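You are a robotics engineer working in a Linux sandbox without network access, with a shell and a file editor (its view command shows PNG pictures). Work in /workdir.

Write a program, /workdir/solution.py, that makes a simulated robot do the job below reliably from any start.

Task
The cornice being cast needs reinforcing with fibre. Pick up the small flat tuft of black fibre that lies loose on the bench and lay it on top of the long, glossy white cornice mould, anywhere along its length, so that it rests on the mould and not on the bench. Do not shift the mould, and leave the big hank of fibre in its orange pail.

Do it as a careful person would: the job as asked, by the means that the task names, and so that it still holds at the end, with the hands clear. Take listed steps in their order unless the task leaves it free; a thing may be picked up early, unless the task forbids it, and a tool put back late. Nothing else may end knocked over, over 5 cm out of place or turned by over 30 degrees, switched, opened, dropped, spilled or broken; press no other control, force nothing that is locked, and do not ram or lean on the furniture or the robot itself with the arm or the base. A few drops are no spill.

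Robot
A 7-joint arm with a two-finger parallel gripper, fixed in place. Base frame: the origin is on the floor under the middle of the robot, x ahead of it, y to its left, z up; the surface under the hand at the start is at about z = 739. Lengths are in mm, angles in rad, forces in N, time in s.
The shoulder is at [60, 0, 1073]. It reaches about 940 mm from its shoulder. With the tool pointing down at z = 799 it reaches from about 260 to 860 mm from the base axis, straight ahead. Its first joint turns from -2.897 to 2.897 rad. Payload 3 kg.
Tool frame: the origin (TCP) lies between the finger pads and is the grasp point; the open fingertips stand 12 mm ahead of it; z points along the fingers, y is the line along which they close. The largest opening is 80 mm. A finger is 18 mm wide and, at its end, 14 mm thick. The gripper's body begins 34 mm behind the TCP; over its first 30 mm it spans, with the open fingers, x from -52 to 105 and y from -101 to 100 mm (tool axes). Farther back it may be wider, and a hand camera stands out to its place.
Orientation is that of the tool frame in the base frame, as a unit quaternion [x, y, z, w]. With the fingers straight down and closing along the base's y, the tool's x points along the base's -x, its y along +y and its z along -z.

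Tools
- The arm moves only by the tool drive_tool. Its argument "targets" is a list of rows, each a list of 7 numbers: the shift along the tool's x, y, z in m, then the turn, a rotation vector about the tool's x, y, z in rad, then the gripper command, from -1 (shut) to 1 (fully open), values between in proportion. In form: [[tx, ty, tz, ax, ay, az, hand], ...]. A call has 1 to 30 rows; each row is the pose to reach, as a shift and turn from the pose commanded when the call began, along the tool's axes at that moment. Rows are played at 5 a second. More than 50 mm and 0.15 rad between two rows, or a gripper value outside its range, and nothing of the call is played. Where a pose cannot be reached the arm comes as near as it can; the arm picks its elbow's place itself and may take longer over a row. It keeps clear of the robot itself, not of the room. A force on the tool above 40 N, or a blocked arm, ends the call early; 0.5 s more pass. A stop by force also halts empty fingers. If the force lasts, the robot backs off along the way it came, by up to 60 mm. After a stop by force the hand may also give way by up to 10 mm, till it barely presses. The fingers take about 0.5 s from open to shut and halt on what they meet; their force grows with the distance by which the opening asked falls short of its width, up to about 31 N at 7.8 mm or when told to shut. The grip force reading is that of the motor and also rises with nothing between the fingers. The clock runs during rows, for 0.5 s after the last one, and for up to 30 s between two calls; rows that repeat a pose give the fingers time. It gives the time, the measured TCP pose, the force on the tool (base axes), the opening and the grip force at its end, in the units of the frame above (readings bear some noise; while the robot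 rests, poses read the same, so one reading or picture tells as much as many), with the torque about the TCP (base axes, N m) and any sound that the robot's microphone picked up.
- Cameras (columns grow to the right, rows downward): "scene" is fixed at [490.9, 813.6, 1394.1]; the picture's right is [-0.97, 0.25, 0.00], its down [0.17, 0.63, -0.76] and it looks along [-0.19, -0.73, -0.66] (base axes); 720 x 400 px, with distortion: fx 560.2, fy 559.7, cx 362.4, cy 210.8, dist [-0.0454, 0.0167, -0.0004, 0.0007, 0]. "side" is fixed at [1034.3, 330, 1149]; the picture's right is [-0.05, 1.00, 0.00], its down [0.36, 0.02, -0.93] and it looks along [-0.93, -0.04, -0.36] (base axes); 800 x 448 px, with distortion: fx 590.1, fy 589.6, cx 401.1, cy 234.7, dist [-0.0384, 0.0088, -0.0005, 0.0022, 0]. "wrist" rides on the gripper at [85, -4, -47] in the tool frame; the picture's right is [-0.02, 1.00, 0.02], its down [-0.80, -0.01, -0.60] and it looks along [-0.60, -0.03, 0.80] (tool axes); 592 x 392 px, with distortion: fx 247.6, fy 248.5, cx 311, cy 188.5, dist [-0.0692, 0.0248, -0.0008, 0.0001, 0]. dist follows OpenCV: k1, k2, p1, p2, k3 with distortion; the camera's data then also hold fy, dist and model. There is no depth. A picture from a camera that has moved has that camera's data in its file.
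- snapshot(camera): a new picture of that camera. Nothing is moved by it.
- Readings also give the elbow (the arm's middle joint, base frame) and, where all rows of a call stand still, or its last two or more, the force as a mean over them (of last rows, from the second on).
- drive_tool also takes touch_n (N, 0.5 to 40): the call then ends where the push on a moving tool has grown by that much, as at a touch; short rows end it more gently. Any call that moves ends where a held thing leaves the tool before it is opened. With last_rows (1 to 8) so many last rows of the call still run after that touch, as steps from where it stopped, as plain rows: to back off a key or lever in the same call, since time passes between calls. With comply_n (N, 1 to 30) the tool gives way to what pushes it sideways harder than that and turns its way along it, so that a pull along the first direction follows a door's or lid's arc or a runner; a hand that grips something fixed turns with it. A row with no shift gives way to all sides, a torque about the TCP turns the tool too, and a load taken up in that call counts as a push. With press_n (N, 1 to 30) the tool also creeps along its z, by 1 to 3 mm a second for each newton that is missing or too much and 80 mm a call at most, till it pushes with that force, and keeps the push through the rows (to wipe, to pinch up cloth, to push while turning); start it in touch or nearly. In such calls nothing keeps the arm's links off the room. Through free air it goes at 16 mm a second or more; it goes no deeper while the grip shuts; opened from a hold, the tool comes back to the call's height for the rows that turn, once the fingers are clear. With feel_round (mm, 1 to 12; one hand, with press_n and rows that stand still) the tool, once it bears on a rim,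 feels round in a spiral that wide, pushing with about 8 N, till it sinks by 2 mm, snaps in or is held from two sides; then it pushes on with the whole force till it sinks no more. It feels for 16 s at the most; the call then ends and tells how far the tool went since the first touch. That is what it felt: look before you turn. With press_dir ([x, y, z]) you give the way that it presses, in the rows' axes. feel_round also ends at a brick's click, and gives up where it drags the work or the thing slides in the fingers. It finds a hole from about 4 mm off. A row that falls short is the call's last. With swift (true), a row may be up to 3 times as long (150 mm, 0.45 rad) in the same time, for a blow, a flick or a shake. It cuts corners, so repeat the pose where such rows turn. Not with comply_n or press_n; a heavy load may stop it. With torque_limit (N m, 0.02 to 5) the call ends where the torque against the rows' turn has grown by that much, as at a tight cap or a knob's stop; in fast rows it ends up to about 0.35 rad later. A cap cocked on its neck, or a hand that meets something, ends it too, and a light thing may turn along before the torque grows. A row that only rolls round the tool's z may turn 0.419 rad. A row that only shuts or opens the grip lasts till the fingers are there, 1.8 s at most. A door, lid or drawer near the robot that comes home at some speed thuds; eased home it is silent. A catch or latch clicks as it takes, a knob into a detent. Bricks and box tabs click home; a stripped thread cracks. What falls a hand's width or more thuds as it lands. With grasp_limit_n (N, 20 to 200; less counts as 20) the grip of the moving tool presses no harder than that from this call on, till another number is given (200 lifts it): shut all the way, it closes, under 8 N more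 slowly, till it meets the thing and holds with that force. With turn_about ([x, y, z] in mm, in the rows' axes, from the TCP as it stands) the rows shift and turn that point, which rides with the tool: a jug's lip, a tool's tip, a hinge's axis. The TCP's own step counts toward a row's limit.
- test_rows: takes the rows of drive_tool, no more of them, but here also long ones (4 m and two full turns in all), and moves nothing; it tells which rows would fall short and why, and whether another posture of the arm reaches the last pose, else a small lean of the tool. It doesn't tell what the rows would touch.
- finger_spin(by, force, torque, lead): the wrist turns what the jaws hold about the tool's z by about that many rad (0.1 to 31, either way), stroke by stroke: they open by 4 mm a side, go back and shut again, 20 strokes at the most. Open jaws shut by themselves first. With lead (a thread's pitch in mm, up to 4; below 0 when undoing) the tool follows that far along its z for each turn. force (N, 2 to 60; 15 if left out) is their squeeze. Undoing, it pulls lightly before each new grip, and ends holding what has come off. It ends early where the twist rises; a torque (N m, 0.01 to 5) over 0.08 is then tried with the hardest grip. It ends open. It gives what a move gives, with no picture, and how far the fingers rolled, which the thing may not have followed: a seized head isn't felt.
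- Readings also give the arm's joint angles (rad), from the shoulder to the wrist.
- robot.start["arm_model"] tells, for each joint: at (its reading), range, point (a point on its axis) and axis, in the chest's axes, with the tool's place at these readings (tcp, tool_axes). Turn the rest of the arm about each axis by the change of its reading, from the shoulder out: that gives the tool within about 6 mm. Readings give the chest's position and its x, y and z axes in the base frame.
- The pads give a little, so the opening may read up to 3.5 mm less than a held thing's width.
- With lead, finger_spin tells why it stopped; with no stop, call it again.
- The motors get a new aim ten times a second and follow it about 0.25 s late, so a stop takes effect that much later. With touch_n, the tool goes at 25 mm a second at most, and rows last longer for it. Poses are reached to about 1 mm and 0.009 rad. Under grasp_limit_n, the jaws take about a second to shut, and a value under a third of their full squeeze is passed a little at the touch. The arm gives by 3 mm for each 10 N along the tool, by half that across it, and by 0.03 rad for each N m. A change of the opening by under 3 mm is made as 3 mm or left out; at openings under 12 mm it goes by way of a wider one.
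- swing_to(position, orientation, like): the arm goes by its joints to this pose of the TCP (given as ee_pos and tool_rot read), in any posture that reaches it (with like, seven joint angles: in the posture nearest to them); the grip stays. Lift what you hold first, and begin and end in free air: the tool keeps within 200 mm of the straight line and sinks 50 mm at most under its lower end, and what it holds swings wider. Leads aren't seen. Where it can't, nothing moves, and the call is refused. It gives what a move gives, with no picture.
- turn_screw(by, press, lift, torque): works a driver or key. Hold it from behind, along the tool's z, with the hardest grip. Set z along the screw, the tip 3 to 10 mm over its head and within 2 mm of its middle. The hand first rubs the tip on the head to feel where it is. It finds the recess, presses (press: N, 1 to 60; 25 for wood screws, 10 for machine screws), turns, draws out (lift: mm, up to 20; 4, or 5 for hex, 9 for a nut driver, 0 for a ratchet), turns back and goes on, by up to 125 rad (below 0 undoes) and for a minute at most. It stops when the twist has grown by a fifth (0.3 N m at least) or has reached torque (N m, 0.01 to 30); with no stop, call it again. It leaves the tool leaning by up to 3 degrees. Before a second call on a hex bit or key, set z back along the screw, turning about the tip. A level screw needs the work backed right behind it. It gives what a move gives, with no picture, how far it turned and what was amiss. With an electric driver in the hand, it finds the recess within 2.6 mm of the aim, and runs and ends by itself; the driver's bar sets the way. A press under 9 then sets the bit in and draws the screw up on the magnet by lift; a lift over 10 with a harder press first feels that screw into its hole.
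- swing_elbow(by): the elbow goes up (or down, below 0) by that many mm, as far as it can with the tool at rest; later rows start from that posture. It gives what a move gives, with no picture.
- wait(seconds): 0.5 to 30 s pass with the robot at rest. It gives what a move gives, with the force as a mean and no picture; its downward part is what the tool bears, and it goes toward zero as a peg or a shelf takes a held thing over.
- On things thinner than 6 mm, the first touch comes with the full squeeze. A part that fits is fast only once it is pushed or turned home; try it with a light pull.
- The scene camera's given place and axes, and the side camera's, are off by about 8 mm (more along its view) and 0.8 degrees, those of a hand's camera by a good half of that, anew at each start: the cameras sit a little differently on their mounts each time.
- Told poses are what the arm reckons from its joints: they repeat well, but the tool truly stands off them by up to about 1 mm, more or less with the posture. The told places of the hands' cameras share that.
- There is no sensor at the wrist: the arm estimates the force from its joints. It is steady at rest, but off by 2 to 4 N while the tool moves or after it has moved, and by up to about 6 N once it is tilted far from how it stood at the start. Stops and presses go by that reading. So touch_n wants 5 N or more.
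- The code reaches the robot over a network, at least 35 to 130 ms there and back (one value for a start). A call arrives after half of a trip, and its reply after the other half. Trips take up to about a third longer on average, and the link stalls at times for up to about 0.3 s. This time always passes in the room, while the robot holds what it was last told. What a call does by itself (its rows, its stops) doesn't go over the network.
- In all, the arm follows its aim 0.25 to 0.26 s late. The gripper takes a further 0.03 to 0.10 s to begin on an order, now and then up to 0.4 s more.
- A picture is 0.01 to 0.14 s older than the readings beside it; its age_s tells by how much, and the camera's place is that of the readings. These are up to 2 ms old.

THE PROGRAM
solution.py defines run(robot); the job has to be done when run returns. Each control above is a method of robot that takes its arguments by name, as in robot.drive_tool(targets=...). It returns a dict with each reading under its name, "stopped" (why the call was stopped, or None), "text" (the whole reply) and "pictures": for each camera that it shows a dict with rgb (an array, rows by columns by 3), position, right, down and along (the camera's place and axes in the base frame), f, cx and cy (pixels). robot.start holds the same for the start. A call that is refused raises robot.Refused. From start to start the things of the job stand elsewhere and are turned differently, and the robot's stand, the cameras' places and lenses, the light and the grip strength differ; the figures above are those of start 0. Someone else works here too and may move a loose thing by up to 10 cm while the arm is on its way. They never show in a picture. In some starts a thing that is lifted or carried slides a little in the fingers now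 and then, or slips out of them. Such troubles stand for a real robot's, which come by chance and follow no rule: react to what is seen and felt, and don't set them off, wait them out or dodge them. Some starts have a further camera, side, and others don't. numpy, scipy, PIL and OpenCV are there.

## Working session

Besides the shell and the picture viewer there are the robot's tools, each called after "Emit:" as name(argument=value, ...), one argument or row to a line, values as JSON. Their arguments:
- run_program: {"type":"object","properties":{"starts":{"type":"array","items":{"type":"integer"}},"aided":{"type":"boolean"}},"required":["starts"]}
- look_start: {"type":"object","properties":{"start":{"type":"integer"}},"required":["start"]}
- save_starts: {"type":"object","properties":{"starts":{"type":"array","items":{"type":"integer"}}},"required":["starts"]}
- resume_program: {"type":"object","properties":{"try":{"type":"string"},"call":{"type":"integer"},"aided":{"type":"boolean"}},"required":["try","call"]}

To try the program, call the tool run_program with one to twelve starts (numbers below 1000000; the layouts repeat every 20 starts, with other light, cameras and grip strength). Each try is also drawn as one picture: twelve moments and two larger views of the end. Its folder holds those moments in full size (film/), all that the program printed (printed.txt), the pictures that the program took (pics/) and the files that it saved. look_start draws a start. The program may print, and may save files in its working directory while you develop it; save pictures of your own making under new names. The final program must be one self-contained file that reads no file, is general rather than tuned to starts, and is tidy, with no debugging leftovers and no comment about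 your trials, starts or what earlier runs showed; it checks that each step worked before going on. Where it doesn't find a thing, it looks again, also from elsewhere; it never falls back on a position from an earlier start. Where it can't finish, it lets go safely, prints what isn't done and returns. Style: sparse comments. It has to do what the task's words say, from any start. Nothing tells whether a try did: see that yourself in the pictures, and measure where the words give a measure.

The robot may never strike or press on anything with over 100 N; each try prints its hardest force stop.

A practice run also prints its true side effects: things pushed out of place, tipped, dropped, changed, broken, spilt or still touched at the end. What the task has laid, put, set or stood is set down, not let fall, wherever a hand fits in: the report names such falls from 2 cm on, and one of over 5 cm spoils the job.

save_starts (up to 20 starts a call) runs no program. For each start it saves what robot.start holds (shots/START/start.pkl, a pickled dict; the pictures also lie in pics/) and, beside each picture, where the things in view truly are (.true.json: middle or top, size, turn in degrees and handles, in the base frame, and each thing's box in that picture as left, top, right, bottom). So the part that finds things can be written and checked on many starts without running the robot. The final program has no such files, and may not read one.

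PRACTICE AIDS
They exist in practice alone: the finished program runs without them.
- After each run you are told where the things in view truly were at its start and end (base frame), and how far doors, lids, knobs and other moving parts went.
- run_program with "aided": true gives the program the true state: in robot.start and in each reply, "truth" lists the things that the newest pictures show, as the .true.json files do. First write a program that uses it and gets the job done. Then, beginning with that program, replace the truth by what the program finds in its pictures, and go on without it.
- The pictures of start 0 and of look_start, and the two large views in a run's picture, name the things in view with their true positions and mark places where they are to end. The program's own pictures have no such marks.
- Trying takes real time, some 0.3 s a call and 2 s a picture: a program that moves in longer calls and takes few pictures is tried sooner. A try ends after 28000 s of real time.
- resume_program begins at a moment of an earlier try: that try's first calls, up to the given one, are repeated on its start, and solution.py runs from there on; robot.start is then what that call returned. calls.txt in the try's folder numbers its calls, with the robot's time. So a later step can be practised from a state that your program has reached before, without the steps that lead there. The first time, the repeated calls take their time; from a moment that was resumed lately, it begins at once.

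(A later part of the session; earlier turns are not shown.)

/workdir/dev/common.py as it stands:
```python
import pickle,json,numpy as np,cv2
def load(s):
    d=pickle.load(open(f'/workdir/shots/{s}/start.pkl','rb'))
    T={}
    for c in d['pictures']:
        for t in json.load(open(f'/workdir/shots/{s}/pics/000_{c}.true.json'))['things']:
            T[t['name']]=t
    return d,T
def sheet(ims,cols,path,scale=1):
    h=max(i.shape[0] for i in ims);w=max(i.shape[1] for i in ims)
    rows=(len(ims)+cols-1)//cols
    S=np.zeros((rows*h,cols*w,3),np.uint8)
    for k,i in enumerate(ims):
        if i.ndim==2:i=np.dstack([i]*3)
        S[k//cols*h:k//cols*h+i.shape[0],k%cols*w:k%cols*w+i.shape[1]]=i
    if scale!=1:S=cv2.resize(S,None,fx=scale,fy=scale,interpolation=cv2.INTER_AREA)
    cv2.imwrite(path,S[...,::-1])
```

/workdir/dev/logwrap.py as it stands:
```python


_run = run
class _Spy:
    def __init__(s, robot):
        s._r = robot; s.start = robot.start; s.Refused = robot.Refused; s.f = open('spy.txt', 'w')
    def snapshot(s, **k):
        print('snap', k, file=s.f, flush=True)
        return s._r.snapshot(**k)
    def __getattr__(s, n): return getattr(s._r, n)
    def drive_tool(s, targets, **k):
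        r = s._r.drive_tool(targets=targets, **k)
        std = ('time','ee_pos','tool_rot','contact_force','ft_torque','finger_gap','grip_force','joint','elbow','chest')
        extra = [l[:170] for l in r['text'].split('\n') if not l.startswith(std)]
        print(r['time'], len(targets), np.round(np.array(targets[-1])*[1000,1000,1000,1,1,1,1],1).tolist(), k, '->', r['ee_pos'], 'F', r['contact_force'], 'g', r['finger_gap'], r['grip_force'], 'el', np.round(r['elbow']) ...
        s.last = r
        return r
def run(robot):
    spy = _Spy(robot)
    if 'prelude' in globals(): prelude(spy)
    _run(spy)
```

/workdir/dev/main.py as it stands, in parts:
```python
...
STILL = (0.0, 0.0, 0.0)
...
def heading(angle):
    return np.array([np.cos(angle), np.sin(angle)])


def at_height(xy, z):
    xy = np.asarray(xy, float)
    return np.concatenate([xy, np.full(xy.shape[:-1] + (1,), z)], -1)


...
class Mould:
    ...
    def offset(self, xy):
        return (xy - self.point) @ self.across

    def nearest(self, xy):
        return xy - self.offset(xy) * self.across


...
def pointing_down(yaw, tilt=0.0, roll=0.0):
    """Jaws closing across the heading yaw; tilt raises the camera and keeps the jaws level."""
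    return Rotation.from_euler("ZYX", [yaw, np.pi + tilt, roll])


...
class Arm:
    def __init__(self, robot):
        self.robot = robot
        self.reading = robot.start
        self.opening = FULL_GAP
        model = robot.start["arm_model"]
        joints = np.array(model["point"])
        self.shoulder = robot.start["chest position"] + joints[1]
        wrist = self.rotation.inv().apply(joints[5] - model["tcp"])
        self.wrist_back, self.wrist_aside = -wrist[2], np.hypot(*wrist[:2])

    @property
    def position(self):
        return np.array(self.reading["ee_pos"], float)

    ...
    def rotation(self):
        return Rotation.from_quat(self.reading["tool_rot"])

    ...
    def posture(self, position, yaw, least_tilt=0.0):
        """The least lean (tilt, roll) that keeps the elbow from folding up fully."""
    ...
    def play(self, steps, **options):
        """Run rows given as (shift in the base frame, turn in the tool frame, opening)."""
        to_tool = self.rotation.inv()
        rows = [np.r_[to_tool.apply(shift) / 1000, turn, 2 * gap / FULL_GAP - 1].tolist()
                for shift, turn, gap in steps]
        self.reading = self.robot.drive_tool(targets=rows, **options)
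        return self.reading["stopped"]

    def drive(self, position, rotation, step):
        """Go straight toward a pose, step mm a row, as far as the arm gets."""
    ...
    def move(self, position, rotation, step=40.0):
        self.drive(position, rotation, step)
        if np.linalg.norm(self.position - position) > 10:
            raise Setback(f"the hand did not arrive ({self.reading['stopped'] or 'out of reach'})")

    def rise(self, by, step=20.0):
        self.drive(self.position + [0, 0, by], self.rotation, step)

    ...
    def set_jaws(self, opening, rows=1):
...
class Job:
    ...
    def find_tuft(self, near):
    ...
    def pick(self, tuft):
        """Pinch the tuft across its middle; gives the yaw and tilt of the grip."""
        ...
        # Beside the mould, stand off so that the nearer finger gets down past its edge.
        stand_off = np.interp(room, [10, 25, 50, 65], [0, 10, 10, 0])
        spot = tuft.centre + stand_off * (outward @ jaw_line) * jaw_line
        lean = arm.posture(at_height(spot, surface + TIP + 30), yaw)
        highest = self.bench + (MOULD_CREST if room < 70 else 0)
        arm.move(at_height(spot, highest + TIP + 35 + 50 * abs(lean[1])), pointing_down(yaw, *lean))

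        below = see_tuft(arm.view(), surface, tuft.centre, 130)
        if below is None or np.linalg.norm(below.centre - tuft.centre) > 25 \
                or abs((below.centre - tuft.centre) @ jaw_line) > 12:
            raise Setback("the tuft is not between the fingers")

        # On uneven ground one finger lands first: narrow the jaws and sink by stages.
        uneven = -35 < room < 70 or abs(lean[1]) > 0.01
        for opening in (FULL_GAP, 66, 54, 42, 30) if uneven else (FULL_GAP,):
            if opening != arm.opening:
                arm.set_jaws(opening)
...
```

```bash
cd /workdir; f(){ sed -E 's/ el \[[^]]*\]//' | cut -c1-250; }; for s in 238 239; do grep -m1 -B2 -A1 "at 40 N" runs/011_start$s/spy.txt | f; echo; done; grep touch_n runs/011_start235/spy.txt | f
```

```text
24.4 30 [-0.7, -0.0, 12.5, 0.0, 0.0, 0.0, 1.0] {'touch_n': 6, 'last_rows': 1} -> [352.9, 22.0, 864.8] F [0.7, 0.2, 0.6] g 80.1 0.1 | None | []
31.0 30 [-0.7, -0.0, 12.5, 0.0, 0.0, 0.0, 1.0] {'touch_n': 6, 'last_rows': 1} -> [353.1, 21.9, 852.1] F [0.4, -0.2, 0.1] g 80.1 0.1 | None | []
32.9 30 [-0.7, -0.0, 12.5, 0.0, 0.0, 0.0, 1.0] {'touch_n': 6, 'last_rows': 1} -> [352.9, 21.6, 850.5] F [-0.4, -0.5, 0.5] g 80.1 0.0 | stopped in row 7: the force on the tool passed its limit at  | ['stops so far: 1, the hardest at 40 N', 'stopped in
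33.7 1 [0.1, -0.0, -2.0, 0.0, 0.0, 0.0, 1.0] {} -> [352.8, 21.6, 852.0] F [0.2, -0.4, -0.5] g 80.1 0.0 | None | ['stops so far: 1, the hardest at 40 N']

25.0 30 [0.0, -0.0, 12.5, 0.0, 0.0, 0.0, 1.0] {'touch_n': 6, 'last_rows': 1} -> [350.7, 94.5, 859.0] F [-0.4, -1.5, 1.4] g 80.0 0.1 | None | []
31.6 30 [0.0, -0.0, 12.5, 0.0, 0.0, 0.0, 1.0] {'touch_n': 6, 'last_rows': 1} -> [350.0, 94.3, 846.1] F [0.6, -0.9, 0.7] g 80.0 0.1 | None | []
35.5 30 [0.0, -0.0, 12.5, 0.0, 0.0, 0.0, 1.0] {'touch_n': 6, 'last_rows': 1} -> [349.8, 94.2, 839.8] F [2.4, 0.2, 0.0] g 80.0 0.1 | stopped in row 17: the force on the tool passed its limit at | ['stops so far: 1, the hardest at 40 N', 'stopped in ro
36.3 1 [-0.0, 0.0, -2.0, 0.0, 0.0, 0.0, 1.0] {} -> [349.5, 94.1, 841.7] F [2.8, -0.3, 0.4] g 80.0 0.0 | None | ['stops so far: 1, the hardest at 40 N']

17.6 30 [-0.0, 0.0, 12.5, 0.0, 0.0, 0.0, 1.0] {'touch_n': 6, 'last_rows': 1} -> [358.8, 64.9, 870.7] F [-0.8, 1.3, -0.4] g 80.0 0.0 | None | []
24.2 30 [-0.1, -0.0, 12.5, 0.0, 0.0, 0.0, 1.0] {'touch_n': 6, 'last_rows': 1} -> [359.2, 65.6, 857.7] F [0.4, 0.7, 0.2] g 80.0 0.0 | None | []
30.8 30 [-0.1, -0.0, 12.5, 0.0, 0.0, 0.0, 1.0] {'touch_n': 6, 'last_rows': 1} -> [358.9, 65.7, 846.1] F [-0.2, 0.2, -0.4] g 80.0 0.0 | None | []
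34.1 30 [-0.0, -0.0, 12.5, 0.0, 0.0, 0.0, 1.0] {'touch_n': 6, 'last_rows': 1} -> [358.9, 65.6, 844.1] F [-0.4, 0.0, -1.3] g 80.0 0.1 | None | ['a touch in row 10; it went on from row 30']
49.2 30 [0.1, -0.0, 12.5, 0.0, 0.0, 0.0, -1.0] {'touch_n': 6, 'last_rows': 1} -> [551.8, 44.8, 879.7] F [-0.3, 0.2, 0.2] g 5.5 20.8 | None | []
53.2 30 [0.0, -0.0, 12.5, 0.0, 0.0, 0.0, -1.0] {'touch_n': 6, 'last_rows': 1} -> [552.2, 44.7, 877.5] F [1.0, -0.2, -0.4] g 5.5 21.2 | None | ['a touch in row 14; it went on from row 30']
```

View /workdir/runs/011_start238/film.png

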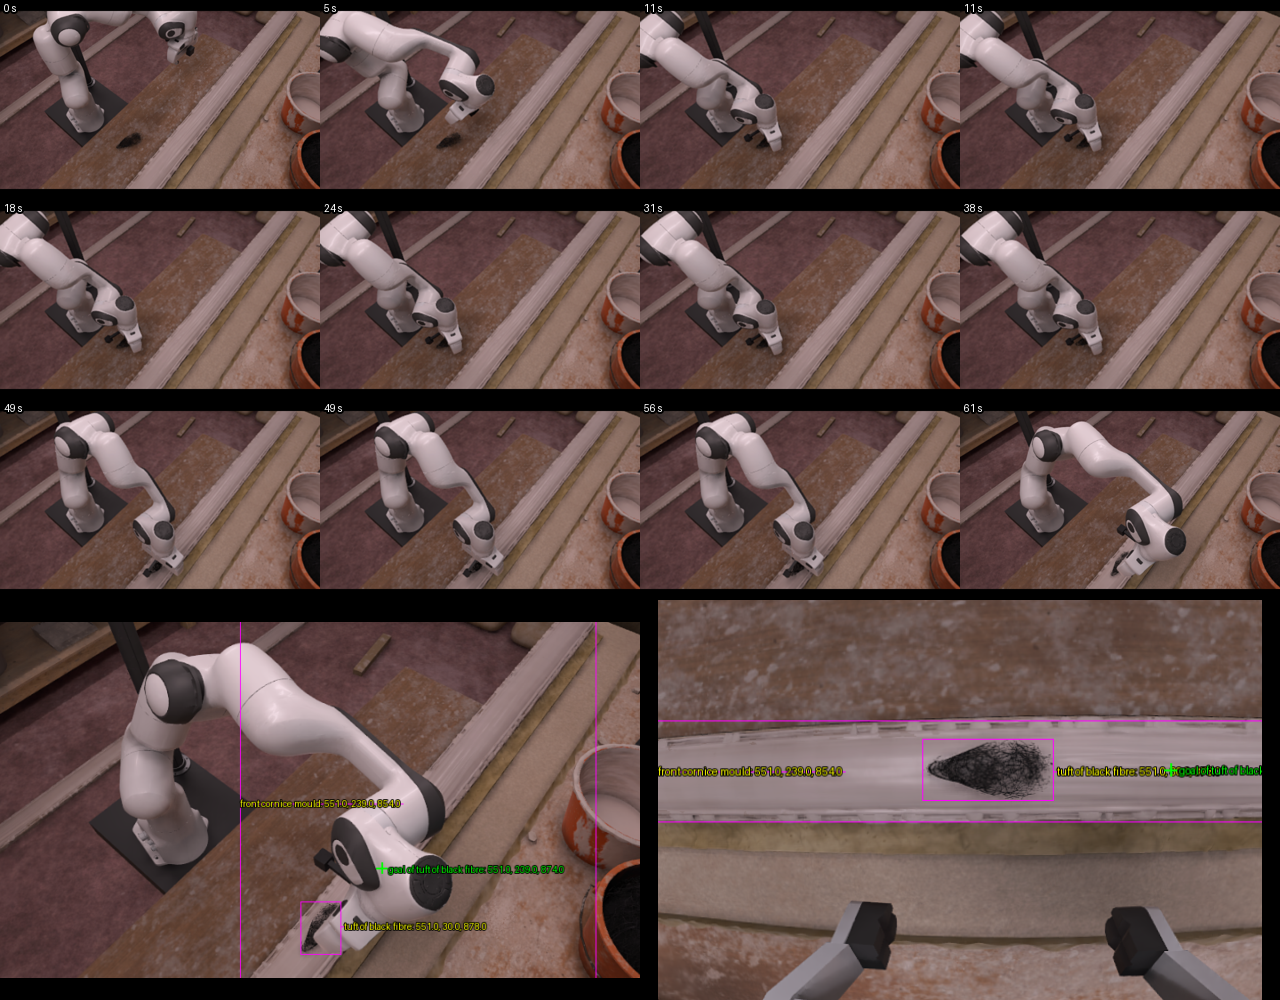

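```bash
cd /workdir; python3 - <<'E'
s=open('dev/main.py').read()
s=s.replace('''        if below is None or np''','''        print("DBG low", below and np.round([(below.centre - tuft.centre) @ heading(yaw), (below.centre - tuft.centre) @ jaw_line]), end=" ")
        if below is None or np''')
open('dev/main.py','w').write(s)
E
cat > dev/stage.py <<'E'

def run(robot):
    spy = _Spy(robot)
    first = robot.start
    T = {t['name'][:4]: t for t in first['truth']}
    m = T['fron']; M = Mould(np.array(m['centre'][:2]), np.radians(m['yaw']+180), m['size'][1]); zb = m['foot_top_z'][0]
    c0 = np.array(T['tuft']['centre'][:2]); edge = M.nearest(c0) - M.across*M.width/2
    def truth():
        t = [t for t in robot.snapshot(camera='wrist')['truth'] if t['name'][:4]=='tuft']
        if not t: return 'unseen'
        t = t[0]
        return f"{t['centre'][:2]} off {M.offset(np.array(t['centre'][:2])):.0f} h {t['centre'][2]-zb:.0f} top {t['top_z']-zb:.0f}"
    S = dict(wall=(edge-28*M.across,0,0), skew=(edge-45*M.across,-.42,0), rim=(edge,-.1,1), slope=(edge+12*M.across,-.1,1), lean=(edge-10*M.across,-.15,1),
             far=(edge+(M.width+5)*M.across,0,1), near=(c0-[100,0],-.42,0), near2=(c0-[70,70],-.42,0), perp=(edge-75*M.across,-1.5,0), ramp=(edge-15*M.across,-.9,1))
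    for name in CASES:
        xy, dy, drop = S[name]
        print('\n## stage', name, file=spy.f)
        import io, contextlib
        with contextlib.redirect_stdout(io.StringIO()):
            job = Job(spy); arm = job.arm
            tuft = job.find_tuft(c0); job.mould = M
            yaw, tilt = job.pick(tuft)
            arm.move(at_height(arm.position[:2], zb+64), pointing_down(yaw, tilt))
            lean = arm.posture(at_height(xy, zb+45), M.yaw+dy)
            arm.drive(at_height(xy, zb+64), pointing_down(M.yaw+dy, *lean), 20)
            if not drop: arm.drive(at_height(xy, zb+28), arm.rotation, 8)
            arm.set_jaws(24, 3); arm.rise(80, 8); arm.set_jaws(80)
            arm.move(np.array([430, c0[1], zb+260]), pointing_down(0,.3))
        print('##', name, 'staged', truth())
        print('## run', name, file=spy.f)
        spy.start = {**first, **spy.last, 'pictures': {'scene': first['pictures']['scene']}}
        _run(spy)
        print('   ->', truth())
        spy.start = {**first, **spy.last, 'pictures': robot.snapshot(camera='wrist')['pictures']}
E
python3 - <<'E'
s=open('/workdir/dev/main.py').read()
s=s.replace('''        wrist = self.rotation.inv().apply(joints[5] - model["tcp"])
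        self.wrist_back, self.wrist_aside = -wrist[2], np.hypot(*wrist[:2])
''','''        wrist, tool_z = joints[5] - model["tcp"], np.array(model["axis"][6])
        self.wrist_back = abs(wrist @ tool_z)
        self.wrist_aside = np.linalg.norm(np.cross(wrist, tool_z))
''')
open('/workdir/dev/main.py','w').write(s)
E
cat dev/main.py dev/logwrap.py dev/stage.py > solution.py; echo "CASES='wall skew rim slope lean perp ramp far near2 near'.split()" >> solution.py
```

```text
(no output)
```

Emit:
run_program(
  starts=[26,38],
  aided=true,
)

```text
start 26: the program crashed; ended at 554 s after 243 calls; force stops 1, the hardest at 59 N; side effects: none; picture: runs/012_start26/film.png
truly, at the start (base frame, mm): tuft of black fibre middle [351.0, 104.0, 756.0]; front cornice mould middle [509.0, 307.0, 764.0], turned -84.0 degrees
truly, at the end (base frame, mm): tuft of black fibre middle [491.0, 102.0, 781.0]; front cornice mould middle [512.0, 307.0, 764.0], turned -84.0 degrees
## wall staged [444.0, 123.0] off -84 h 7 top 15
DBG seen 752 [446. 117.] 95 0.64 DBG low [-0.  1.] DBG held [438.5 116.  773.7] [1.66 0.  ] 0.0 22.6 Setback: the hand did not arrive (stopped in row 3: the held thing left the tool; the commanded pose is now the measured one).
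DBG seen 752 [449. 116.] 101 0.57 DBG low [-1.  1.] Setback: the jaws shut on nothing.
DBG seen 752 [447. 114.] 101 0.63 DBG low [0. 1.] DBG held [440.  111.1 774.3] [1.78 0.  ] 0.0 14.0 DBG laid [-74.  99. 106.]
Setback: the tuft does not lie well on top of the mould.
DBG seen 752 [447. 112.] 102 0.59 DBG low [-1.  2.] DBG held [439.6 112.3 771.3] [1.77 0.  ] 0.0 27.6 DBG laid [-56.  88. 104.]
Setback: the tuft does not lie well on top of the mould.
DBG seen 752 [470.  91.] 136 0.83 DBG low [-5.  0.] DBG held [475.4  93.9 789.6] [2.59 0.  ] 3.8 17.8 Setback: the tuft is not seen on the mould.
DBG seen 752 [493.  97.] 142 0.9 Setback: the tuft is no longer where it was seen.
DBG seen 752 [492. 103.] 147 0.85 Setback: the tuft is no longer where it was seen.
DBG seen 752 [497.  97.] 146 0.9 Setback: the tuft is no longer where it was seen.
Not done: the tuft could not be laid on the mould.
   -> [491.0, 102.0] off -39 h 32 top 53
Traceback (most recent call last):
  File "solution.py", line 554, in run
    yaw, tilt = job.pick(tuft)
                ~~~~~~~~^^^^^^
  File "solution.py", line 416, in pick
    tuft = self.hover_over(tuft)
  File "solution.py", line 411, in hover_over
    raise Setback("the tuft is no longer where it was seen")
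<run_path>.Setback: the tuft is no longer where it was seen

start 38: the program crashed; ended at 2312 s after 1070 calls; force stops 2, the hardest at 109 N; side effects: none; picture: runs/012_start38/film.png
truly, at the start (base frame, mm): tuft of black fibre middle [356.0, 26.0, 844.0]; front cornice mould middle [551.0, 239.0, 854.0], turned -89.0 degrees
truly, at the end (base frame, mm): tuft of black fibre middle [744.0, 446.0, 852.0]; front cornice mould middle [551.0, 239.0, 854.0], turned -89.0 degrees
f -132 h 7 top 17
DBG seen 839 [420.  12.] -167 0.5 DBG low [ 4. -3.] DBG held [423.1  12.  852.1] [0.22 0.  ] 5.0 27.5 DBG laid [  1.  28. 122.]
Done: the tuft lies on top of the mould.
   -> [553.0, 18.0] off -2 h 41 top 51
## ramp staged [480.0, 47.0] off -74 h 23 top 43
DBG seen 842 [478.  37.] 56 0.57 DBG low [ 1. -2.] DBG held [487.3  46.  880.4] [0.92 0.  ] 1.6 19.1 DBG laid [-44.  73. 118.]
Setback: the tuft does not lie well on top of the mould.
DBG seen 842 [501.  33.] 69 0.5 DBG low [-2.  0.] DBG held [516.8  40.1 887. ] [1.1 0. ] 6.1 23.9 DBG laid [-29.  54. 118.]
Setback: the tuft does not lie well on top of the mould.
DBG seen 842 [515.  27.] 91 0.52 DBG low [-5.  1.] DBG held [530.4  38.2 887.1] [1.52 0.  ] 8.5 19.2 DBG laid [  2.  29. 120.]
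Done: the tuft lies on top of the mould.
   -> [554.0, 43.0] off -0 h 41 top 51
## far staged [446.0, 3.0] off -109 h 264 top 286
Setback: the hand did not arrive (out of reach).
Setback: the hand did not arrive (out of reach).
Setback: the hand did not arrive (out of reach).
Setback: the tuft was not found.
Setback: the hand did not arrive (out of reach).
Setback: the hand did not arrive (out of reach).
Setback: the hand did not arrive (out of reach).
Setback: the hand did not arrive (out of reach).
Not done: the tuft could not be laid on the mould.
   -> [744.0, 446.0] off 197 h 15 top 29
Traceback (most recent call last):
  File "solution.py", line 553, in run
    tuft = job.find_tuft(c0); job.mould = M
  File "solution.py", line 366, in find_tuft
    return self.survey()
           ~~~~~~~~~~~^^
  File "solution.py", line 353, in survey
    first, second = (self.look_down(spot + [0, side]) for side in (-60, 60))
    ^^^^^^^^^^^^^
  File "solution.py", line 353, in <genexpr>
    first, second = (self.look_down(spot + [0, side]) for side in (-60, 60))
                     ~~~~~~~~~~~~~~^^^^^^^^^^^^^^^^^^
  File "solution.py", line 334, in look_down
    self.arm.move(at_height(place, self.look_height), pointing_down(0, 0.45))
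    ~~~~~~~~~~~~~^^^^^^^^^^^^^^^^^^^^^^^^^^^^^^^^^^^^^^^^^^^^^^^^^^^^^^^^^^^^
  File "solution.py", line 287, in move
    raise Setback(f"the hand did not arrive ({self.reading['stopped'] or 'out of reach'})")
<run_path>.Setback: the hand did not arrive (out of reach)
```

```bash
cd /workdir; cat runs/012_*/printed.txt | sed 's/DBG //g' | grep -v "^Done" | cut -c1-250
```

```text
## wall staged [444.0, 123.0] off -84 h 7 top 15
seen 752 [446. 117.] 95 0.64 low [-0.  1.] held [438.5 116.  773.7] [1.66 0.  ] 0.0 22.6 Setback: the hand did not arrive (stopped in row 3: the held thing left the tool; the commanded pose is now the measured one).
seen 752 [449. 116.] 101 0.57 low [-1.  1.] Setback: the jaws shut on nothing.
seen 752 [447. 114.] 101 0.63 low [0. 1.] held [440.  111.1 774.3] [1.78 0.  ] 0.0 14.0 laid [-74.  99. 106.]
Setback: the tuft does not lie well on top of the mould.
seen 752 [447. 112.] 102 0.59 low [-1.  2.] held [439.6 112.3 771.3] [1.77 0.  ] 0.0 27.6 laid [-56.  88. 104.]
Setback: the tuft does not lie well on top of the mould.
seen 752 [470.  91.] 136 0.83 low [-5.  0.] held [475.4  93.9 789.6] [2.59 0.  ] 3.8 17.8 Setback: the tuft is not seen on the mould.
seen 752 [493.  97.] 142 0.9 Setback: the tuft is no longer where it was seen.
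seen 752 [492. 103.] 147 0.85 Setback: the tuft is no longer where it was seen.
seen 752 [497.  97.] 146 0.9 Setback: the tuft is no longer where it was seen.
Not done: the tuft could not be laid on the mould.
   -> [491.0, 102.0] off -39 h 32 top 53
Traceback (most recent call last):
  File "solution.py", line 554, in run
    yaw, tilt = job.pick(tuft)
                ~~~~~~~~^^^^^^
  File "solution.py", line 416, in pick
    tuft = self.hover_over(tuft)
  File "solution.py", line 411, in hover_over
    raise Setback("the tuft is no longer where it was seen")
<run_path>.Setback: the tuft is no longer where it was seen
## wall staged [462.0, 40.0] off -92 h 7 top 17
seen 837 [465.  30.] 88 0.49 low [ 0. -1.] Setback: the jaws shut on nothing.
seen 837 [463.  30.] 87 0.43 low [1. 0.] Setback: the jaws shut on nothing.
seen 837 [463.  30.] 86 0.42 low [ 1. -0.] held [457.6  36.1 864.2] [1.51 0.  ] 0.0 19.1 laid [-84. 109. 122.]
Setback: the tuft does not lie well on top of the mould.
seen 837 [461.  28.] 88 0.35 low [ 1. -0.] held [458.5  35.  864.2] [1.51 0.  ] 0.0 26.7 laid [-84. 109. 120.]
Setback: the tuft does not lie well on top of the mould.
seen 837 [461.  27.] 87 0.37 low [ 2. -1.] held [456.3  35.1 860.6] [1.51 0.  ] 0.0 24.7 laid [  0.  33. 120.]
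   -> [553.0, 43.0] off -1 h 41 top 51
## skew staged [449.0, 37.0] off -106 h 7 top 17
seen 838 [448.  28.] 65 0.47 low [-1.  0.] held [446.6  35.9 852.1] [1.11 0.  ] 5.2 25.7 laid [  2.  30. 122.]
   -> [553.0, 41.0] off -1 h 41 top 51
## rim staged [429.0, 40.0] off -125 h 10 top 18
seen 839 [432.  30.] 118 0.48 low [-5.  0.] held [433.   34.1 852.4] [2.07 0.  ] 12.9 18.2 laid [ -1.  28. 122.]
   -> [551.0, 39.0] off -3 h 44 top 51
## slope staged [426.0, -24.0] off -130 h 7 top 17
seen 839 [431. -33.] 134 0.45 low [1. 0.] held [431.7 -26.9 851.8] [2.38 0.  ] 5.0 27.2 laid [ -1.  27. 120.]
   -> [554.0, -16.0] off -1 h 41 top 51
## lean staged [475.0, 27.0] off -80 h 19 top 38
seen 840 [474.  15.] 87 0.42 low [-1. -0.] Setback: the jaws shut on nothing.
seen 840 [464.  17.] 86 0.41 low [ 5. -1.] held [459.7  26.2 864.4] [1.47 0.  ] 0.0 26.2 laid [-83. 107. 118.]
Setback: the tuft does not lie well on top of the mould.
seen 840 [463.  16.] 89 0.42 low [1. 0.] held [458.2  23.4 861.8] [1.53 0.  ] 0.0 31.5 laid [ 56.  82. 118.]
Setback: the tuft does not lie well on top of the mould.
seen 840 [613.  21.] 86 0.49 low [1. 2.] held [617.6  26.9 881.6] [1.56 0.  ] 0.4 19.1 laid [ 59.  85. 120.]
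Setback: the tuft does not lie well on top of the mould.
seen 840 [616.  23.] 89 0.47 low [5. 2.] held [621.1  29.3 880.5] [1.6 0. ] 0.1 28.3 laid [ 58.  81. 120.]
Setback: the tuft does not lie well on top of the mould.
seen 840 [613.  28.] 96 0.53 low [7. 2.] held [618.2  34.1 881.9] [1.72 0.  ] 0.4 9.4 laid [ 63.  93. 120.]
Setback: the tuft does not lie well on top of the mould.
seen 840 [622.  18.] 77 0.45 low [3. 2.] Setback: the jaws shut on nothing.
seen 840 [644.  13.] 81 0.53 low [5. 2.] held [658.5  19.7 867.4] [1.45 0.  ] 0.0 23.9 laid [ 19.  47. 120.]
Setback: the tuft does not lie well on top of the mould.
Not done: the tuft could not be laid on the mould.
   -> [572.0, 22.0] off 17 h 41 top 51
## perp staged [423.0, 18.0] off -132 h 7 top 17
seen 839 [420.  12.] -167 0.5 low [ 4. -3.] held [423.1  12.  852.1] [0.22 0.  ] 5.0 27.5 laid [  1.  28. 122.]
   -> [553.0, 18.0] off -2 h 41 top 51
## ramp staged [480.0, 47.0] off -74 h 23 top 43
seen 842 [478.  37.] 56 0.57 low [ 1. -2.] held [487.3  46.  880.4] [0.92 0.  ] 1.6 19.1 laid [-44.  73. 118.]
Setback: the tuft does not lie well on top of the mould.
seen 842 [501.  33.] 69 0.5 low [-2.  0.] held [516.8  40.1 887. ] [1.1 0. ] 6.1 23.9 laid [-29.  54. 118.]
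Setback: the tuft does not lie well on top of the mould.
seen 842 [515.  27.] 91 0.52 low [-5.  1.] held [530.4  38.2 887.1] [1.52 0.  ] 8.5 19.2 laid [  2.  29. 120.]
   -> [554.0, 43.0] off -0 h 41 top 51
## far staged [446.0, 3.0] off -109 h 264 top 286
Setback: the hand did not arrive (out of reach).
Setback: the hand did not arrive (out of reach).
Setback: the hand did not arrive (out of reach).
Setback: the tuft was not found.
Setback: the hand did not arrive (out of reach).
Setback: the hand did not arrive (out of reach).
Setback: the hand did not arrive (out of reach).
Setback: the hand did not arrive (out of reach).
Not done: the tuft could not be laid on the mould.
   -> [744.0, 446.0] off 197 h 15 top 29
Traceback (most recent call last):
  File "solution.py", line 553, in run
    tuft = job.find_tuft(c0); job.mould = M
  File "solution.py", line 366, in find_tuft
    return self.survey()
           ~~~~~~~~~~~^^
  File "solution.py", line 353, in survey
    first, second = (self.look_down(spot + [0, side]) for side in (-60, 60))
    ^^^^^^^^^^^^^
  File "solution.py", line 353, in <genexpr>
    first, second = (self.look_down(spot + [0, side]) for side in (-60, 60))
                     ~~~~~~~~~~~~~~^^^^^^^^^^^^^^^^^^
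  File "solution.py", line 334, in look_down
    self.arm.move(at_height(place, self.look_height), pointing_down(0, 0.45))
    ~~~~~~~~~~~~~^^^^^^^^^^^^^^^^^^^^^^^^^^^^^^^^^^^^^^^^^^^^^^^^^^^^^^^^^^^^
  File "solution.py", line 287, in move
    raise Setback(f"the hand did not arrive ({self.reading['stopped'] or 'out of reach'})")
<run_path>.Setback: the hand did not arrive (out of reach)
```

```bash
cd /workdir; cat > dev/f.sh <<'E'
sed -E "s/ el \[[^]]*\]//; s/'stops so far[^']*',? ?//; s/\{'touch_n[^}]*\}/T/; s/\{'grasp[^}]*\}/G/; s/'mean force[^']*',? ?//; s/; it went on from row 30//; s/\| None \|//; s/-?0\.0, -?0\.0, -?0\.0, //g" | cut -c1-190
E
sed -n '/## run wall/,$p' runs/012_start26/spy.txt | grep -v snap | sed -n 6,22p | sh dev/f.sh; echo; grep -m1 -B4 -A2 "at 109 N" runs/012_start38/spy.txt | sh dev/f.sh; echo;  grep -m1 -B3 -A2 "at 59 N" runs/012_start26/spy.txt | sh dev/f.sh; grep -A1 "^##" runs/012_start38/spy.txt | cut -c1-18 | tr '\n' ' '
cd dev; python3 -c "
from common import *
import glob
fs=sorted(glob.glob('../runs/012_start26/pics/*_wrist.png'))
print(len(fs))
sel=[fs[i] for i in (9,10,27,28,29,30,33,34,35,36,37,38) if i<len(fs)]
ims=[]
for f in sel:
    im=cv2.imread(f)[...,::-1].copy(); cv2.putText(im,f[-13:-10],(5,25),0,.9,(0,255,0),2); ims.append(im)
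sheet(ims,4,'x.png',.7)"
```

```text
53.1 3 [-73.5, -52.7, -26.4, 1.0] {} -> [578.6, 124.7, 1001.6] F [-0.4, 1.7, -0.4] g 80.2 0.1  []
56.5 13 [63.3, -7.7, 174.9, 0.6, -0.1, -1.5, 1.0] {} -> [445.7, 117.2, 871.1] F [1.5, 1.1, 0.1] g 80.2 0.3  []
57.9 3 [-13.8, 8.2, 38.2, 0.0, -0.4, -0.0, 1.0] {} -> [437.8, 115.7, 831.3] F [0.2, 1.0, 1.4] g 80.2 0.0  []
64.6 30 [0.1, 0.1, 12.5, 1.0] T -> [437.4, 115.3, 818.6] F [-0.9, 0.4, 1.1] g 80.2 0.0  []
71.2 30 [0.0, 0.0, 12.5, 1.0] T -> [437.4, 115.8, 806.1] F [-0.2, 0.9, 1.5] g 80.2 0.1  []
77.8 30 [0.0, 0.0, 12.5, 1.0] T -> [438.0, 115.4, 793.6] F [0.6, 1.2, 0.4] g 80.2 0.0  []
82.4 30 [0.0, 0.0, 12.5, 1.0] T -> [438.0, 115.1, 788.1] F [0.0, 1.7, 0.9] g 80.2 0.0  ['a touch in row 17']
83.7 2 [0.6] G -> [438.0, 115.2, 788.1] F [0.3, 1.6, 0.8] g 66.1 0.0  []
87.7 30 [0.0, 0.0, 12.5, 0.6] T -> [437.3, 115.6, 785.6] F [0.8, 1.4, -0.1] g 66.1 0.0  ['a touch in row 13']
88.8 2 [0.4] G -> [437.5, 115.6, 785.7] F [0.9, 1.5, 0.0] g 54.3 0.1  []
93.0 30 [0.0, 0.0, 12.5, 0.4] T -> [437.5, 115.4, 781.8] F [0.3, 1.6, -0.3] g 54.3 0.1  ['a touch in row 14']
94.2 2 [0.1] G -> [437.5, 115.4, 781.8] F [0.3, 1.8, -0.2] g 41.4 0.1  []
97.3 30 [0.0, 0.0, 12.5, 0.1] T -> [437.7, 115.4, 781.8] F [0.0, 0.8, -0.6] g 41.4 0.1  ['a touch in row 9']
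98.5 2 [-0.2] G -> [437.7, 115.4, 781.7] F [0.2, 0.9, -0.6] g 29.6 0.1  []
105.6 30 [0.0, 0.0, 12.5, -0.2] T -> [438.4, 115.8, 772.9] F [-0.1, 0.0, 1.3] g 29.6 0.0  ['a touch in row 29']
107.6 2 [-1.0] G -> [438.5, 116.0, 773.7] F [0.3, 0.6, 2.7] g 0.0 22.6  []
108.6 4 [-0.1, -0.1, -47.2, -1.0] {} -> [437.7, 115.9, 802.5] F [0.7, 0.9, -0.2] g 0.0 22.0 | stopped in row 3: the held thing left the tool; the commande | ['stopped in row 3: the held thin

snap {'camera': 'wrist'}
14.6 30 [-0.0, -0.0, 12.5, 1.0] T -> [359.6, 21.4, 873.3] F [-1.0, -0.1, -0.4] g 80.0 0.0  []
21.2 30 [-0.0, -0.0, 12.5, 1.0] T -> [359.5, 20.8, 861.7] F [0.2, 0.1, -0.8] g 80.0 0.0  []
26.7 30 [-0.0, -0.0, 12.5, 1.0] T -> [359.0, 20.8, 853.4] F [-2.0, -1.2, 0.3] g 80.0 0.0 | stopped in row 25: the force on the tool passed its limit at | ['stopped in row 25: the force on th
27.3 1 [-0.0, -0.0, -2.0, 1.0] {} -> [359.3, 20.9, 850.0] F [-0.7, -1.4, 0.2] g 80.0 0.0 | stopped in row 1: the force on the tool passed its limit at  | ['stopped in row 1: the force on the
31.1 2 [-1.0] G -> [359.4, 20.9, 850.0] F [-0.3, -1.3, -0.5] g 4.6 28.1  []
32.6 2 [0.1, -0.0, -51.0, -1.0] {} -> [359.1, 21.3, 901.2] F [-1.4, -2.5, -1.4] g 5.2 22.0  []

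115.2 30 [0.1, 0.0, 12.5, -1.0] T -> [437.8, 115.7, 790.0] F [1.1, 1.2, 0.5] g 0.0 21.9  []
121.8 30 [0.0, 0.0, 12.5, -1.0] T -> [437.7, 115.4, 777.5] F [0.3, 0.1, 0.8] g 0.0 22.1  []
125.7 30 [0.0, 0.0, 12.5, -1.0] T -> [437.8, 115.5, 775.2] F [0.0, 0.7, 1.8] g 0.0 21.6  ['a touch in row 13']
133.2 7 [1.0] G -> [421.5, 114.0, 775.8] F [-0.9, -0.1, 1.1] g 74.5 0.1 | stopped in row 6: the force on the tool passed its limit at  | ['stopped in row 6: the force on the tool passed its 
134.5 1 [-0.0, 0.0, -2.0, 0.9] {} -> [423.7, 113.9, 777.4] F [-1.4, 1.5, -0.4] g 73.7 0.1  []
136.5 7 [1.0] G -> [421.7, 113.6, 777.5] F [-6.2, 0.2, 1.7] g 78.3 0.1  []
## stage wall 2.1 6 [-38.4, -214 -- ## run wall 45.9 2 [10.8, -55. -- ## stage skew 422.2 2 [-1.1, -66 -- ## run skew 489.0 2 [11.5, -54 -- ## stage rim 571.9 2 [-3.7, -68 -- ## run rim 640.4 2 [10.4, -56 -- ## stage slope 722.1 2 [-0.1, -72 -- ## run slope 784.5 2 [10.9, -54 -- ## stage lean 874.1 2 [-2.2, -62 -- ## run lean 943.5 2 [10.3, -55 -- ## stage perp 1514.8 2 [-21.3, - -- ## run perp 1576.7 2 [10.0, -5 -- ## stage ramp 1631.6 2 [-1.9, -6 -- ## run ramp 1697.7 2 [11.3, -5 -- ## stage far 1938.1 2 [-1.7, -6 -- ## run far 2011.1 2 [11.6, -5 -- ## stage near2 2295.9 10 [71.9, 3 70
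```

View /workdir/dev/x.png

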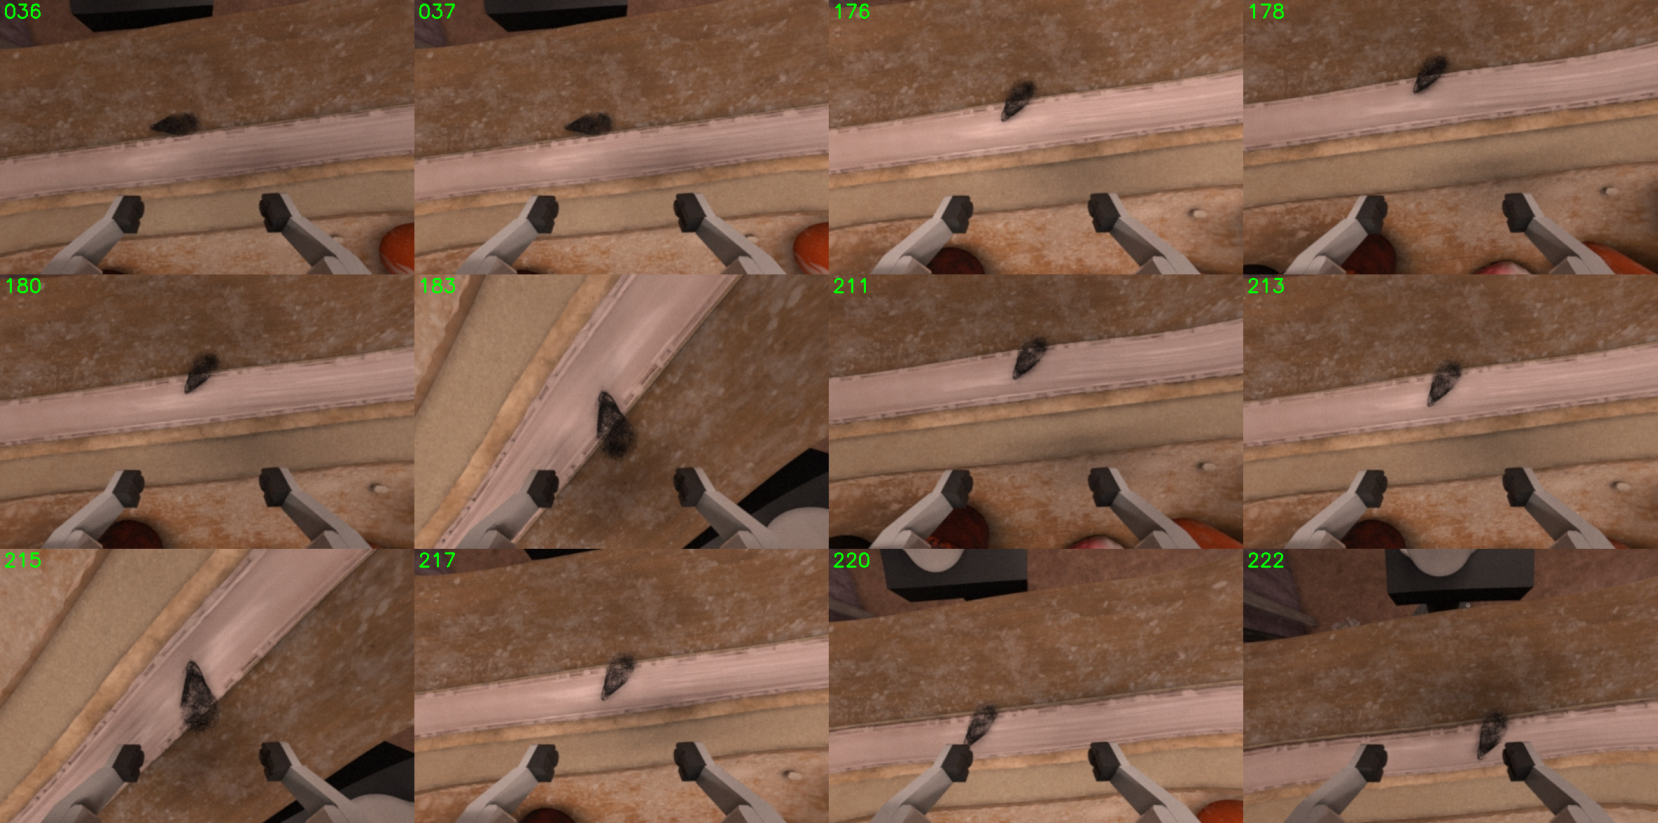

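```bash
cd /workdir; grep -v snap runs/012_start38/spy.txt | sed -n 3,12p | cut -c1-480; echo; python3 - <<'E'
import glob,re,collections
for f in sorted(glob.glob('runs/01[012]*/spy.txt')):
    n=collections.Counter(); st=[]
    for l in open(f):
        m=re.search(r'-> \[([^\]]*)\]',l)
        if not m: continue
        p=[float(x) for x in m.group(1).split(',')]
        k='near' if p[0]<430 else 'far'
        if 'a touch in' in l or 'passed its limit' in l: n[k]+=1
        m=re.search(r'limit at (\d+) N',l)
        if m: st.append((m.group(1),p,re.search(r' g ([\d.]+)',l).group(1)))
    print(f[5:-8],dict(n),st)
E
```

```text
2.1 6 [-38.4, -214.9, -0.4, 0.0, 0.4, 0.0, 1.0] {} -> [397.6, -16.9, 1149.9] F [-1.3, -0.3, -0.5] g 80.0 0.1 el [18.0, -46.0, 1393.0] | None | []
3.6 4 [-0.3, 120.4, -0.1, 0.0, -0.0, 0.0, 1.0] {} -> [398.2, 104.7, 1150.0] F [-0.8, -1.2, -1.5] g 80.0 0.1 el [37.0, -32.0, 1397.0] | None | []
6.6 10 [-46.0, -86.3, 190.0, 0.5, -0.1, -1.1, 1.0] {} -> [357.9, 16.7, 959.2] F [-0.4, -1.4, -1.9] g 80.0 0.0 el [-4.0, -72.0, 1385.0] | None | []
7.9 3 [-29.4, -0.1, 66.9, -0.0, -0.3, 0.0, 1.0] {} -> [359.2, 21.4, 886.1] F [-1.1, -1.7, 0.3] g 80.0 0.0 el [28.0, -73.0, 1390.0] | None | []
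14.6 30 [-0.0, -0.0, 12.5, 0.0, 0.0, 0.0, 1.0] {'touch_n': 6, 'last_rows': 1} -> [359.6, 21.4, 873.3] F [-1.0, -0.1, -0.4] g 80.0 0.0 el [46.0, -65.0, 1393.0] | None | []
21.2 30 [-0.0, -0.0, 12.5, 0.0, 0.0, 0.0, 1.0] {'touch_n': 6, 'last_rows': 1} -> [359.5, 20.8, 861.7] F [0.2, 0.1, -0.8] g 80.0 0.0 el [63.0, -56.0, 1395.0] | None | []
26.7 30 [-0.0, -0.0, 12.5, 0.0, 0.0, 0.0, 1.0] {'touch_n': 6, 'last_rows': 1} -> [359.0, 20.8, 853.4] F [-2.0, -1.2, 0.3] g 80.0 0.0 el [78.0, -48.0, 1396.0] | stopped in row 25: the force on the tool passed its limit at | ['stops so far: 1, the hardest at 46 N', 'stopped in row 25: the force on the tool passed its limit at 46 N (the readings are from after the stop); the commanded pose is now the measured one']
27.3 1 [-0.0, -0.0, -2.0, 0.0, 0.0, 0.0, 1.0] {} -> [359.3, 20.9, 850.0] F [-0.7, -1.4, 0.2] g 80.0 0.0 el [82.0, -46.0, 1396.0] | stopped in row 1: the force on the tool passed its limit at  | ['stops so far: 2, the hardest at 109 N', 'stopped in row 1: the force on the tool passed its limit at 109 N (the readings are from after the stop); the commanded pose is now the measured one']
31.1 2 [0.0, 0.0, 0.0, 0.0, 0.0, 0.0, -1.0] {'grasp_limit_n': 20} -> [359.4, 20.9, 850.0] F [-0.3, -1.3, -0.5] g 4.6 28.1 el [81.0, -46.0, 1396.0] | None | ['mean force: [-0.23, -1.32, -0.44]', 'stops so far: 2, the hardest at 109 N']
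32.6 2 [0.1, -0.0, -51.0, -0.0, -0.0, 0.0, -1.0] {} -> [359.1, 21.3, 901.2] F [-1.4, -2.5, -1.4] g 5.2 22.0 el [8.0, -81.0, 1385.0] | None | ['stops so far: 2, the hardest at 109 N']

010_start140 {'near': 1, 'far': 43} [('40', [369.0, 167.9, 751.7], '79.9')]
010_start141 {'near': 1, 'far': 35} [('40', [394.7, -64.0, 784.7], '80.1')]
010_start30 {'near': 15, 'far': 6} [('40', [344.2, 70.9, 768.5], '80.1')]
010_start31 {'near': 6, 'far': 31} [('40', [322.5, 147.9, 797.9], '80.0')]
010_start32 {'near': 2, 'far': 32} [('40', [376.5, 135.5, 783.9], '79.9'), ('40', [555.5, 140.8, 814.3], '5.0')]
010_start33 {'near': 4, 'far': 39} [('68', [365.7, 25.3, 834.6], '80.0')]
010_start34 {'near': 3, 'far': 34} [('41', [371.0, 108.8, 788.5], '80.1')]
010_start35 {'near': 24} []
010_start36 {'near': 24} []
010_start37 {'far': 35} []
010_start38 {'near': 8, 'far': 29} [('40', [361.4, 22.3, 850.0], '80.0'), ('40', [554.8, 27.3, 883.6], '5.5'), ('40', [560.9, 26.7, 879.9], '71.1')]
010_start39 {'near': 5, 'far': 31} [('40', [359.6, 89.4, 840.0], '80.0')]
011_start230 {'near': 1, 'far': 1} []
011_start231 {'near': 1, 'far': 1} []
011_start232 {'near': 1, 'far': 1} []
011_start233 {'near': 1, 'far': 1} []
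011_start234 {'near': 1, 'far': 1} []
011_start235 {'near': 1, 'far': 1} []
011_start236 {'near': 1, 'far': 1} []
011_start237 {'near': 1, 'far': 1} []
011_start238 {'near': 1, 'far': 1} [('40', [352.9, 21.6, 850.5], '80.1')]
011_start239 {'near': 1, 'far': 1} [('40', [349.8, 94.2, 839.8], '80.0')]
012_start26 {'near': 2, 'far': 29} [('59', [421.5, 114.0, 775.8], '74.5')]
012_start38 {'near': 3, 'far': 117} [('46', [359.0, 20.8, 853.4], '80.0'), ('109', [359.3, 20.9, 850.0], '80.0')]
```

```bash
cd /workdir; cat dev/main.py dev/logwrap.py > solution.py; cat >> solution.py <<'E'
def _run(robot):
    arm = Arm(robot)
    T = {t['name'][:4]: t for t in robot.start['truth']}
    m = T['fron']; M = Mould(np.array(m['centre'][:2]), np.radians(m['yaw']+180), m['size'][1]); zb, zt = m['foot_top_z']
    c0 = np.array(T['tuft']['centre'][:2])
    r0 = np.linalg.norm(c0-[60,0]); a0 = np.arctan2(c0[1], c0[0]-60)+.45
    near = np.array([60,0])+r0*heading(a0); far = M.nearest(c0+[0,330])-M.across*130; top = M.nearest(c0)
    R = pointing_down(1.4)
    rng = np.random.default_rng(0)
    for name, xy, z, gap in (('near',near,zb,70),('near',near,zb,0),('far',far,zb,0),('top',top,zt,5)):
        arm.drive(at_height(arm.position[:2], zb+90), arm.rotation, 30) if arm.position[2]<zb+90 else 0
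        arm.move(at_height(xy, zb+90), R); arm.set_jaws(gap); arm.move(at_height(xy, z+25), R, 20)
        out = []
        for i in range(20):
            arm.move(at_height(xy+rng.uniform(-2,2,2), z+17.+rng.uniform(0,2)), R)
            d = np.r_[.5*np.arange(1,24), 9.5]
            s = str(arm.play([([0,0,-k],STILL,arm.opening) for k in d], touch_n=6, last_rows=1))
            out.append(s.split('limit at ')[1].split()[0] if 'limit' in s else '.' if 'touch in' in arm.reading['text'] else '?')
        print(name, gap, *out)
    arm.rise(80)
E
```

```text
(no output)
```

Emit:
run_program(
  starts=[32,33,34,38,39,141],
  aided=true,
)

```text
start 32: the program ran to its end; ended at 432 s after 176 calls; force stops 2, the hardest at 40 N; side effects: none; picture: runs/013_start32/film.png
truly, at the start (base frame, mm): tuft of black fibre middle [380.0, 141.0, 778.0]; front cornice mould middle [554.0, 335.0, 786.0], turned -88.0 degrees
truly, at the end (base frame, mm): tuft of black fibre middle [380.0, 141.0, 778.0]; front cornice mould middle [554.0, 335.0, 786.0], turned -88.0 degrees
near 70 . . . . . . . . . . . . . . . . . . . .
near 0 40 . . . . . 40 . . . . . . . . . . . . .
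far 0 . . . . . . . . . . . . . . . . . . . .
top 5 . . . . . . . . . . . . . . . . . . . .

start 33: the program ran to its end; ended at 435 s after 176 calls; force stops 15, the hardest at 126 N; side effects: none; picture: runs/013_start33/film.png
truly, at the start (base frame, mm): tuft of black fibre middle [362.0, 22.0, 829.0]; front cornice mould middle [557.0, 230.0, 838.0], turned -90.0 degrees
truly, at the end (base frame, mm): tuft of black fibre middle [362.0, 22.0, 829.0]; front cornice mould middle [557.0, 230.0, 838.0], turned -90.0 degrees
near 70 . . . 40 . . . . . 64 40 . 51 . . . . . . .
near 0 . 40 51 70 . 60 . . . 89 . 126 . 85 . . 40 . . .
far 0 . . . . . . . . . . . . . . . . . . . .
top 5 . . . . . . . . . . . . . . . . . . . .

start 34: the program ran to its end; ended at 421 s after 176 calls; force stops 3, the hardest at 40 N; side effects: none; picture: runs/013_start34/film.png
truly, at the start (base frame, mm): tuft of black fibre middle [367.0, 115.0, 782.0]; front cornice mould middle [568.0, 286.0, 791.0], turned -96.0 degrees
truly, at the end (base frame, mm): tuft of black fibre middle [367.0, 115.0, 782.0]; front cornice mould middle [568.0, 286.0, 791.0], turned -96.0 degrees
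near 70 40 . . . . . . . . . . . . . 40 . . . . .
near 0 . . . . . . . . . . . . . . . . . . . .
far 0 . . . . . . . . . . . . . . . . . . . .
top 5 . . . . . . . . . . . . . . . . . . . .

start 38: the program ran to its end; ended at 401 s after 176 calls; force stops 8, the hardest at 80 N; side effects: none; picture: runs/013_start38/film.png
truly, at the start (base frame, mm): tuft of black fibre middle [356.0, 26.0, 844.0]; front cornice mould middle [551.0, 239.0, 854.0], turned -89.0 degrees
truly, at the end (base frame, mm): tuft of black fibre middle [356.0, 26.0, 844.0]; front cornice mould middle [551.0, 239.0, 854.0], turned -89.0 degrees
near 70 . 48 . . . . . . . . . . . . . 67 . . . .
near 0 . . . . . . 58 . . . . 42 . . . . . 40 78 40
far 0 . . . . . . . . . . . . . . . . . . . .
top 5 . . . . . . . . . . . . . . . . . . . .

start 39: the program ran to its end; ended at 428 s after 176 calls; force stops 20, the hardest at 85 N; side effects: none; picture: runs/013_start39/film.png
truly, at the start (base frame, mm): tuft of black fibre middle [356.0, 98.0, 835.0]; front cornice mould middle [573.0, 280.0, 844.0], turned -97.0 degrees
truly, at the end (base frame, mm): tuft of black fibre middle [356.0, 98.0, 835.0]; front cornice mould middle [573.0, 280.0, 844.0], turned -97.0 degrees
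near 70 . . . . . . 40 40 . . . 45 40 50 40 40 . 40 . .
near 0 40 . 74 40 . . 85 47 . 40 68 . 40 42 . 50 . . . 48
far 0 . . . . . . . . . . . . . . . . . . . .
top 5 . . . . . . . . . . . . . . . . . . . .

start 141: the program ran to its end; ended at 418 s after 176 calls; force stops 1, the hardest at 40 N; side effects: none; picture: runs/013_start141/film.png
truly, at the start (base frame, mm): tuft of black fibre middle [392.0, -62.0, 779.0]; front cornice mould middle [551.0, 148.0, 788.0], turned -84.0 degrees
truly, at the end (base frame, mm): tuft of black fibre middle [392.0, -62.0, 779.0]; front cornice mould middle [551.0, 148.0, 788.0], turned -84.0 degrees
near 70 . . . . . . . . . . . . . . . . . . . .
near 0 . . . . . . . . . . . . . . . . . . 40 .
far 0 . . . . . . . . . . . . . . . . . . . .
top 5 . . . . . . . . . . . . . . . . . . . .
```

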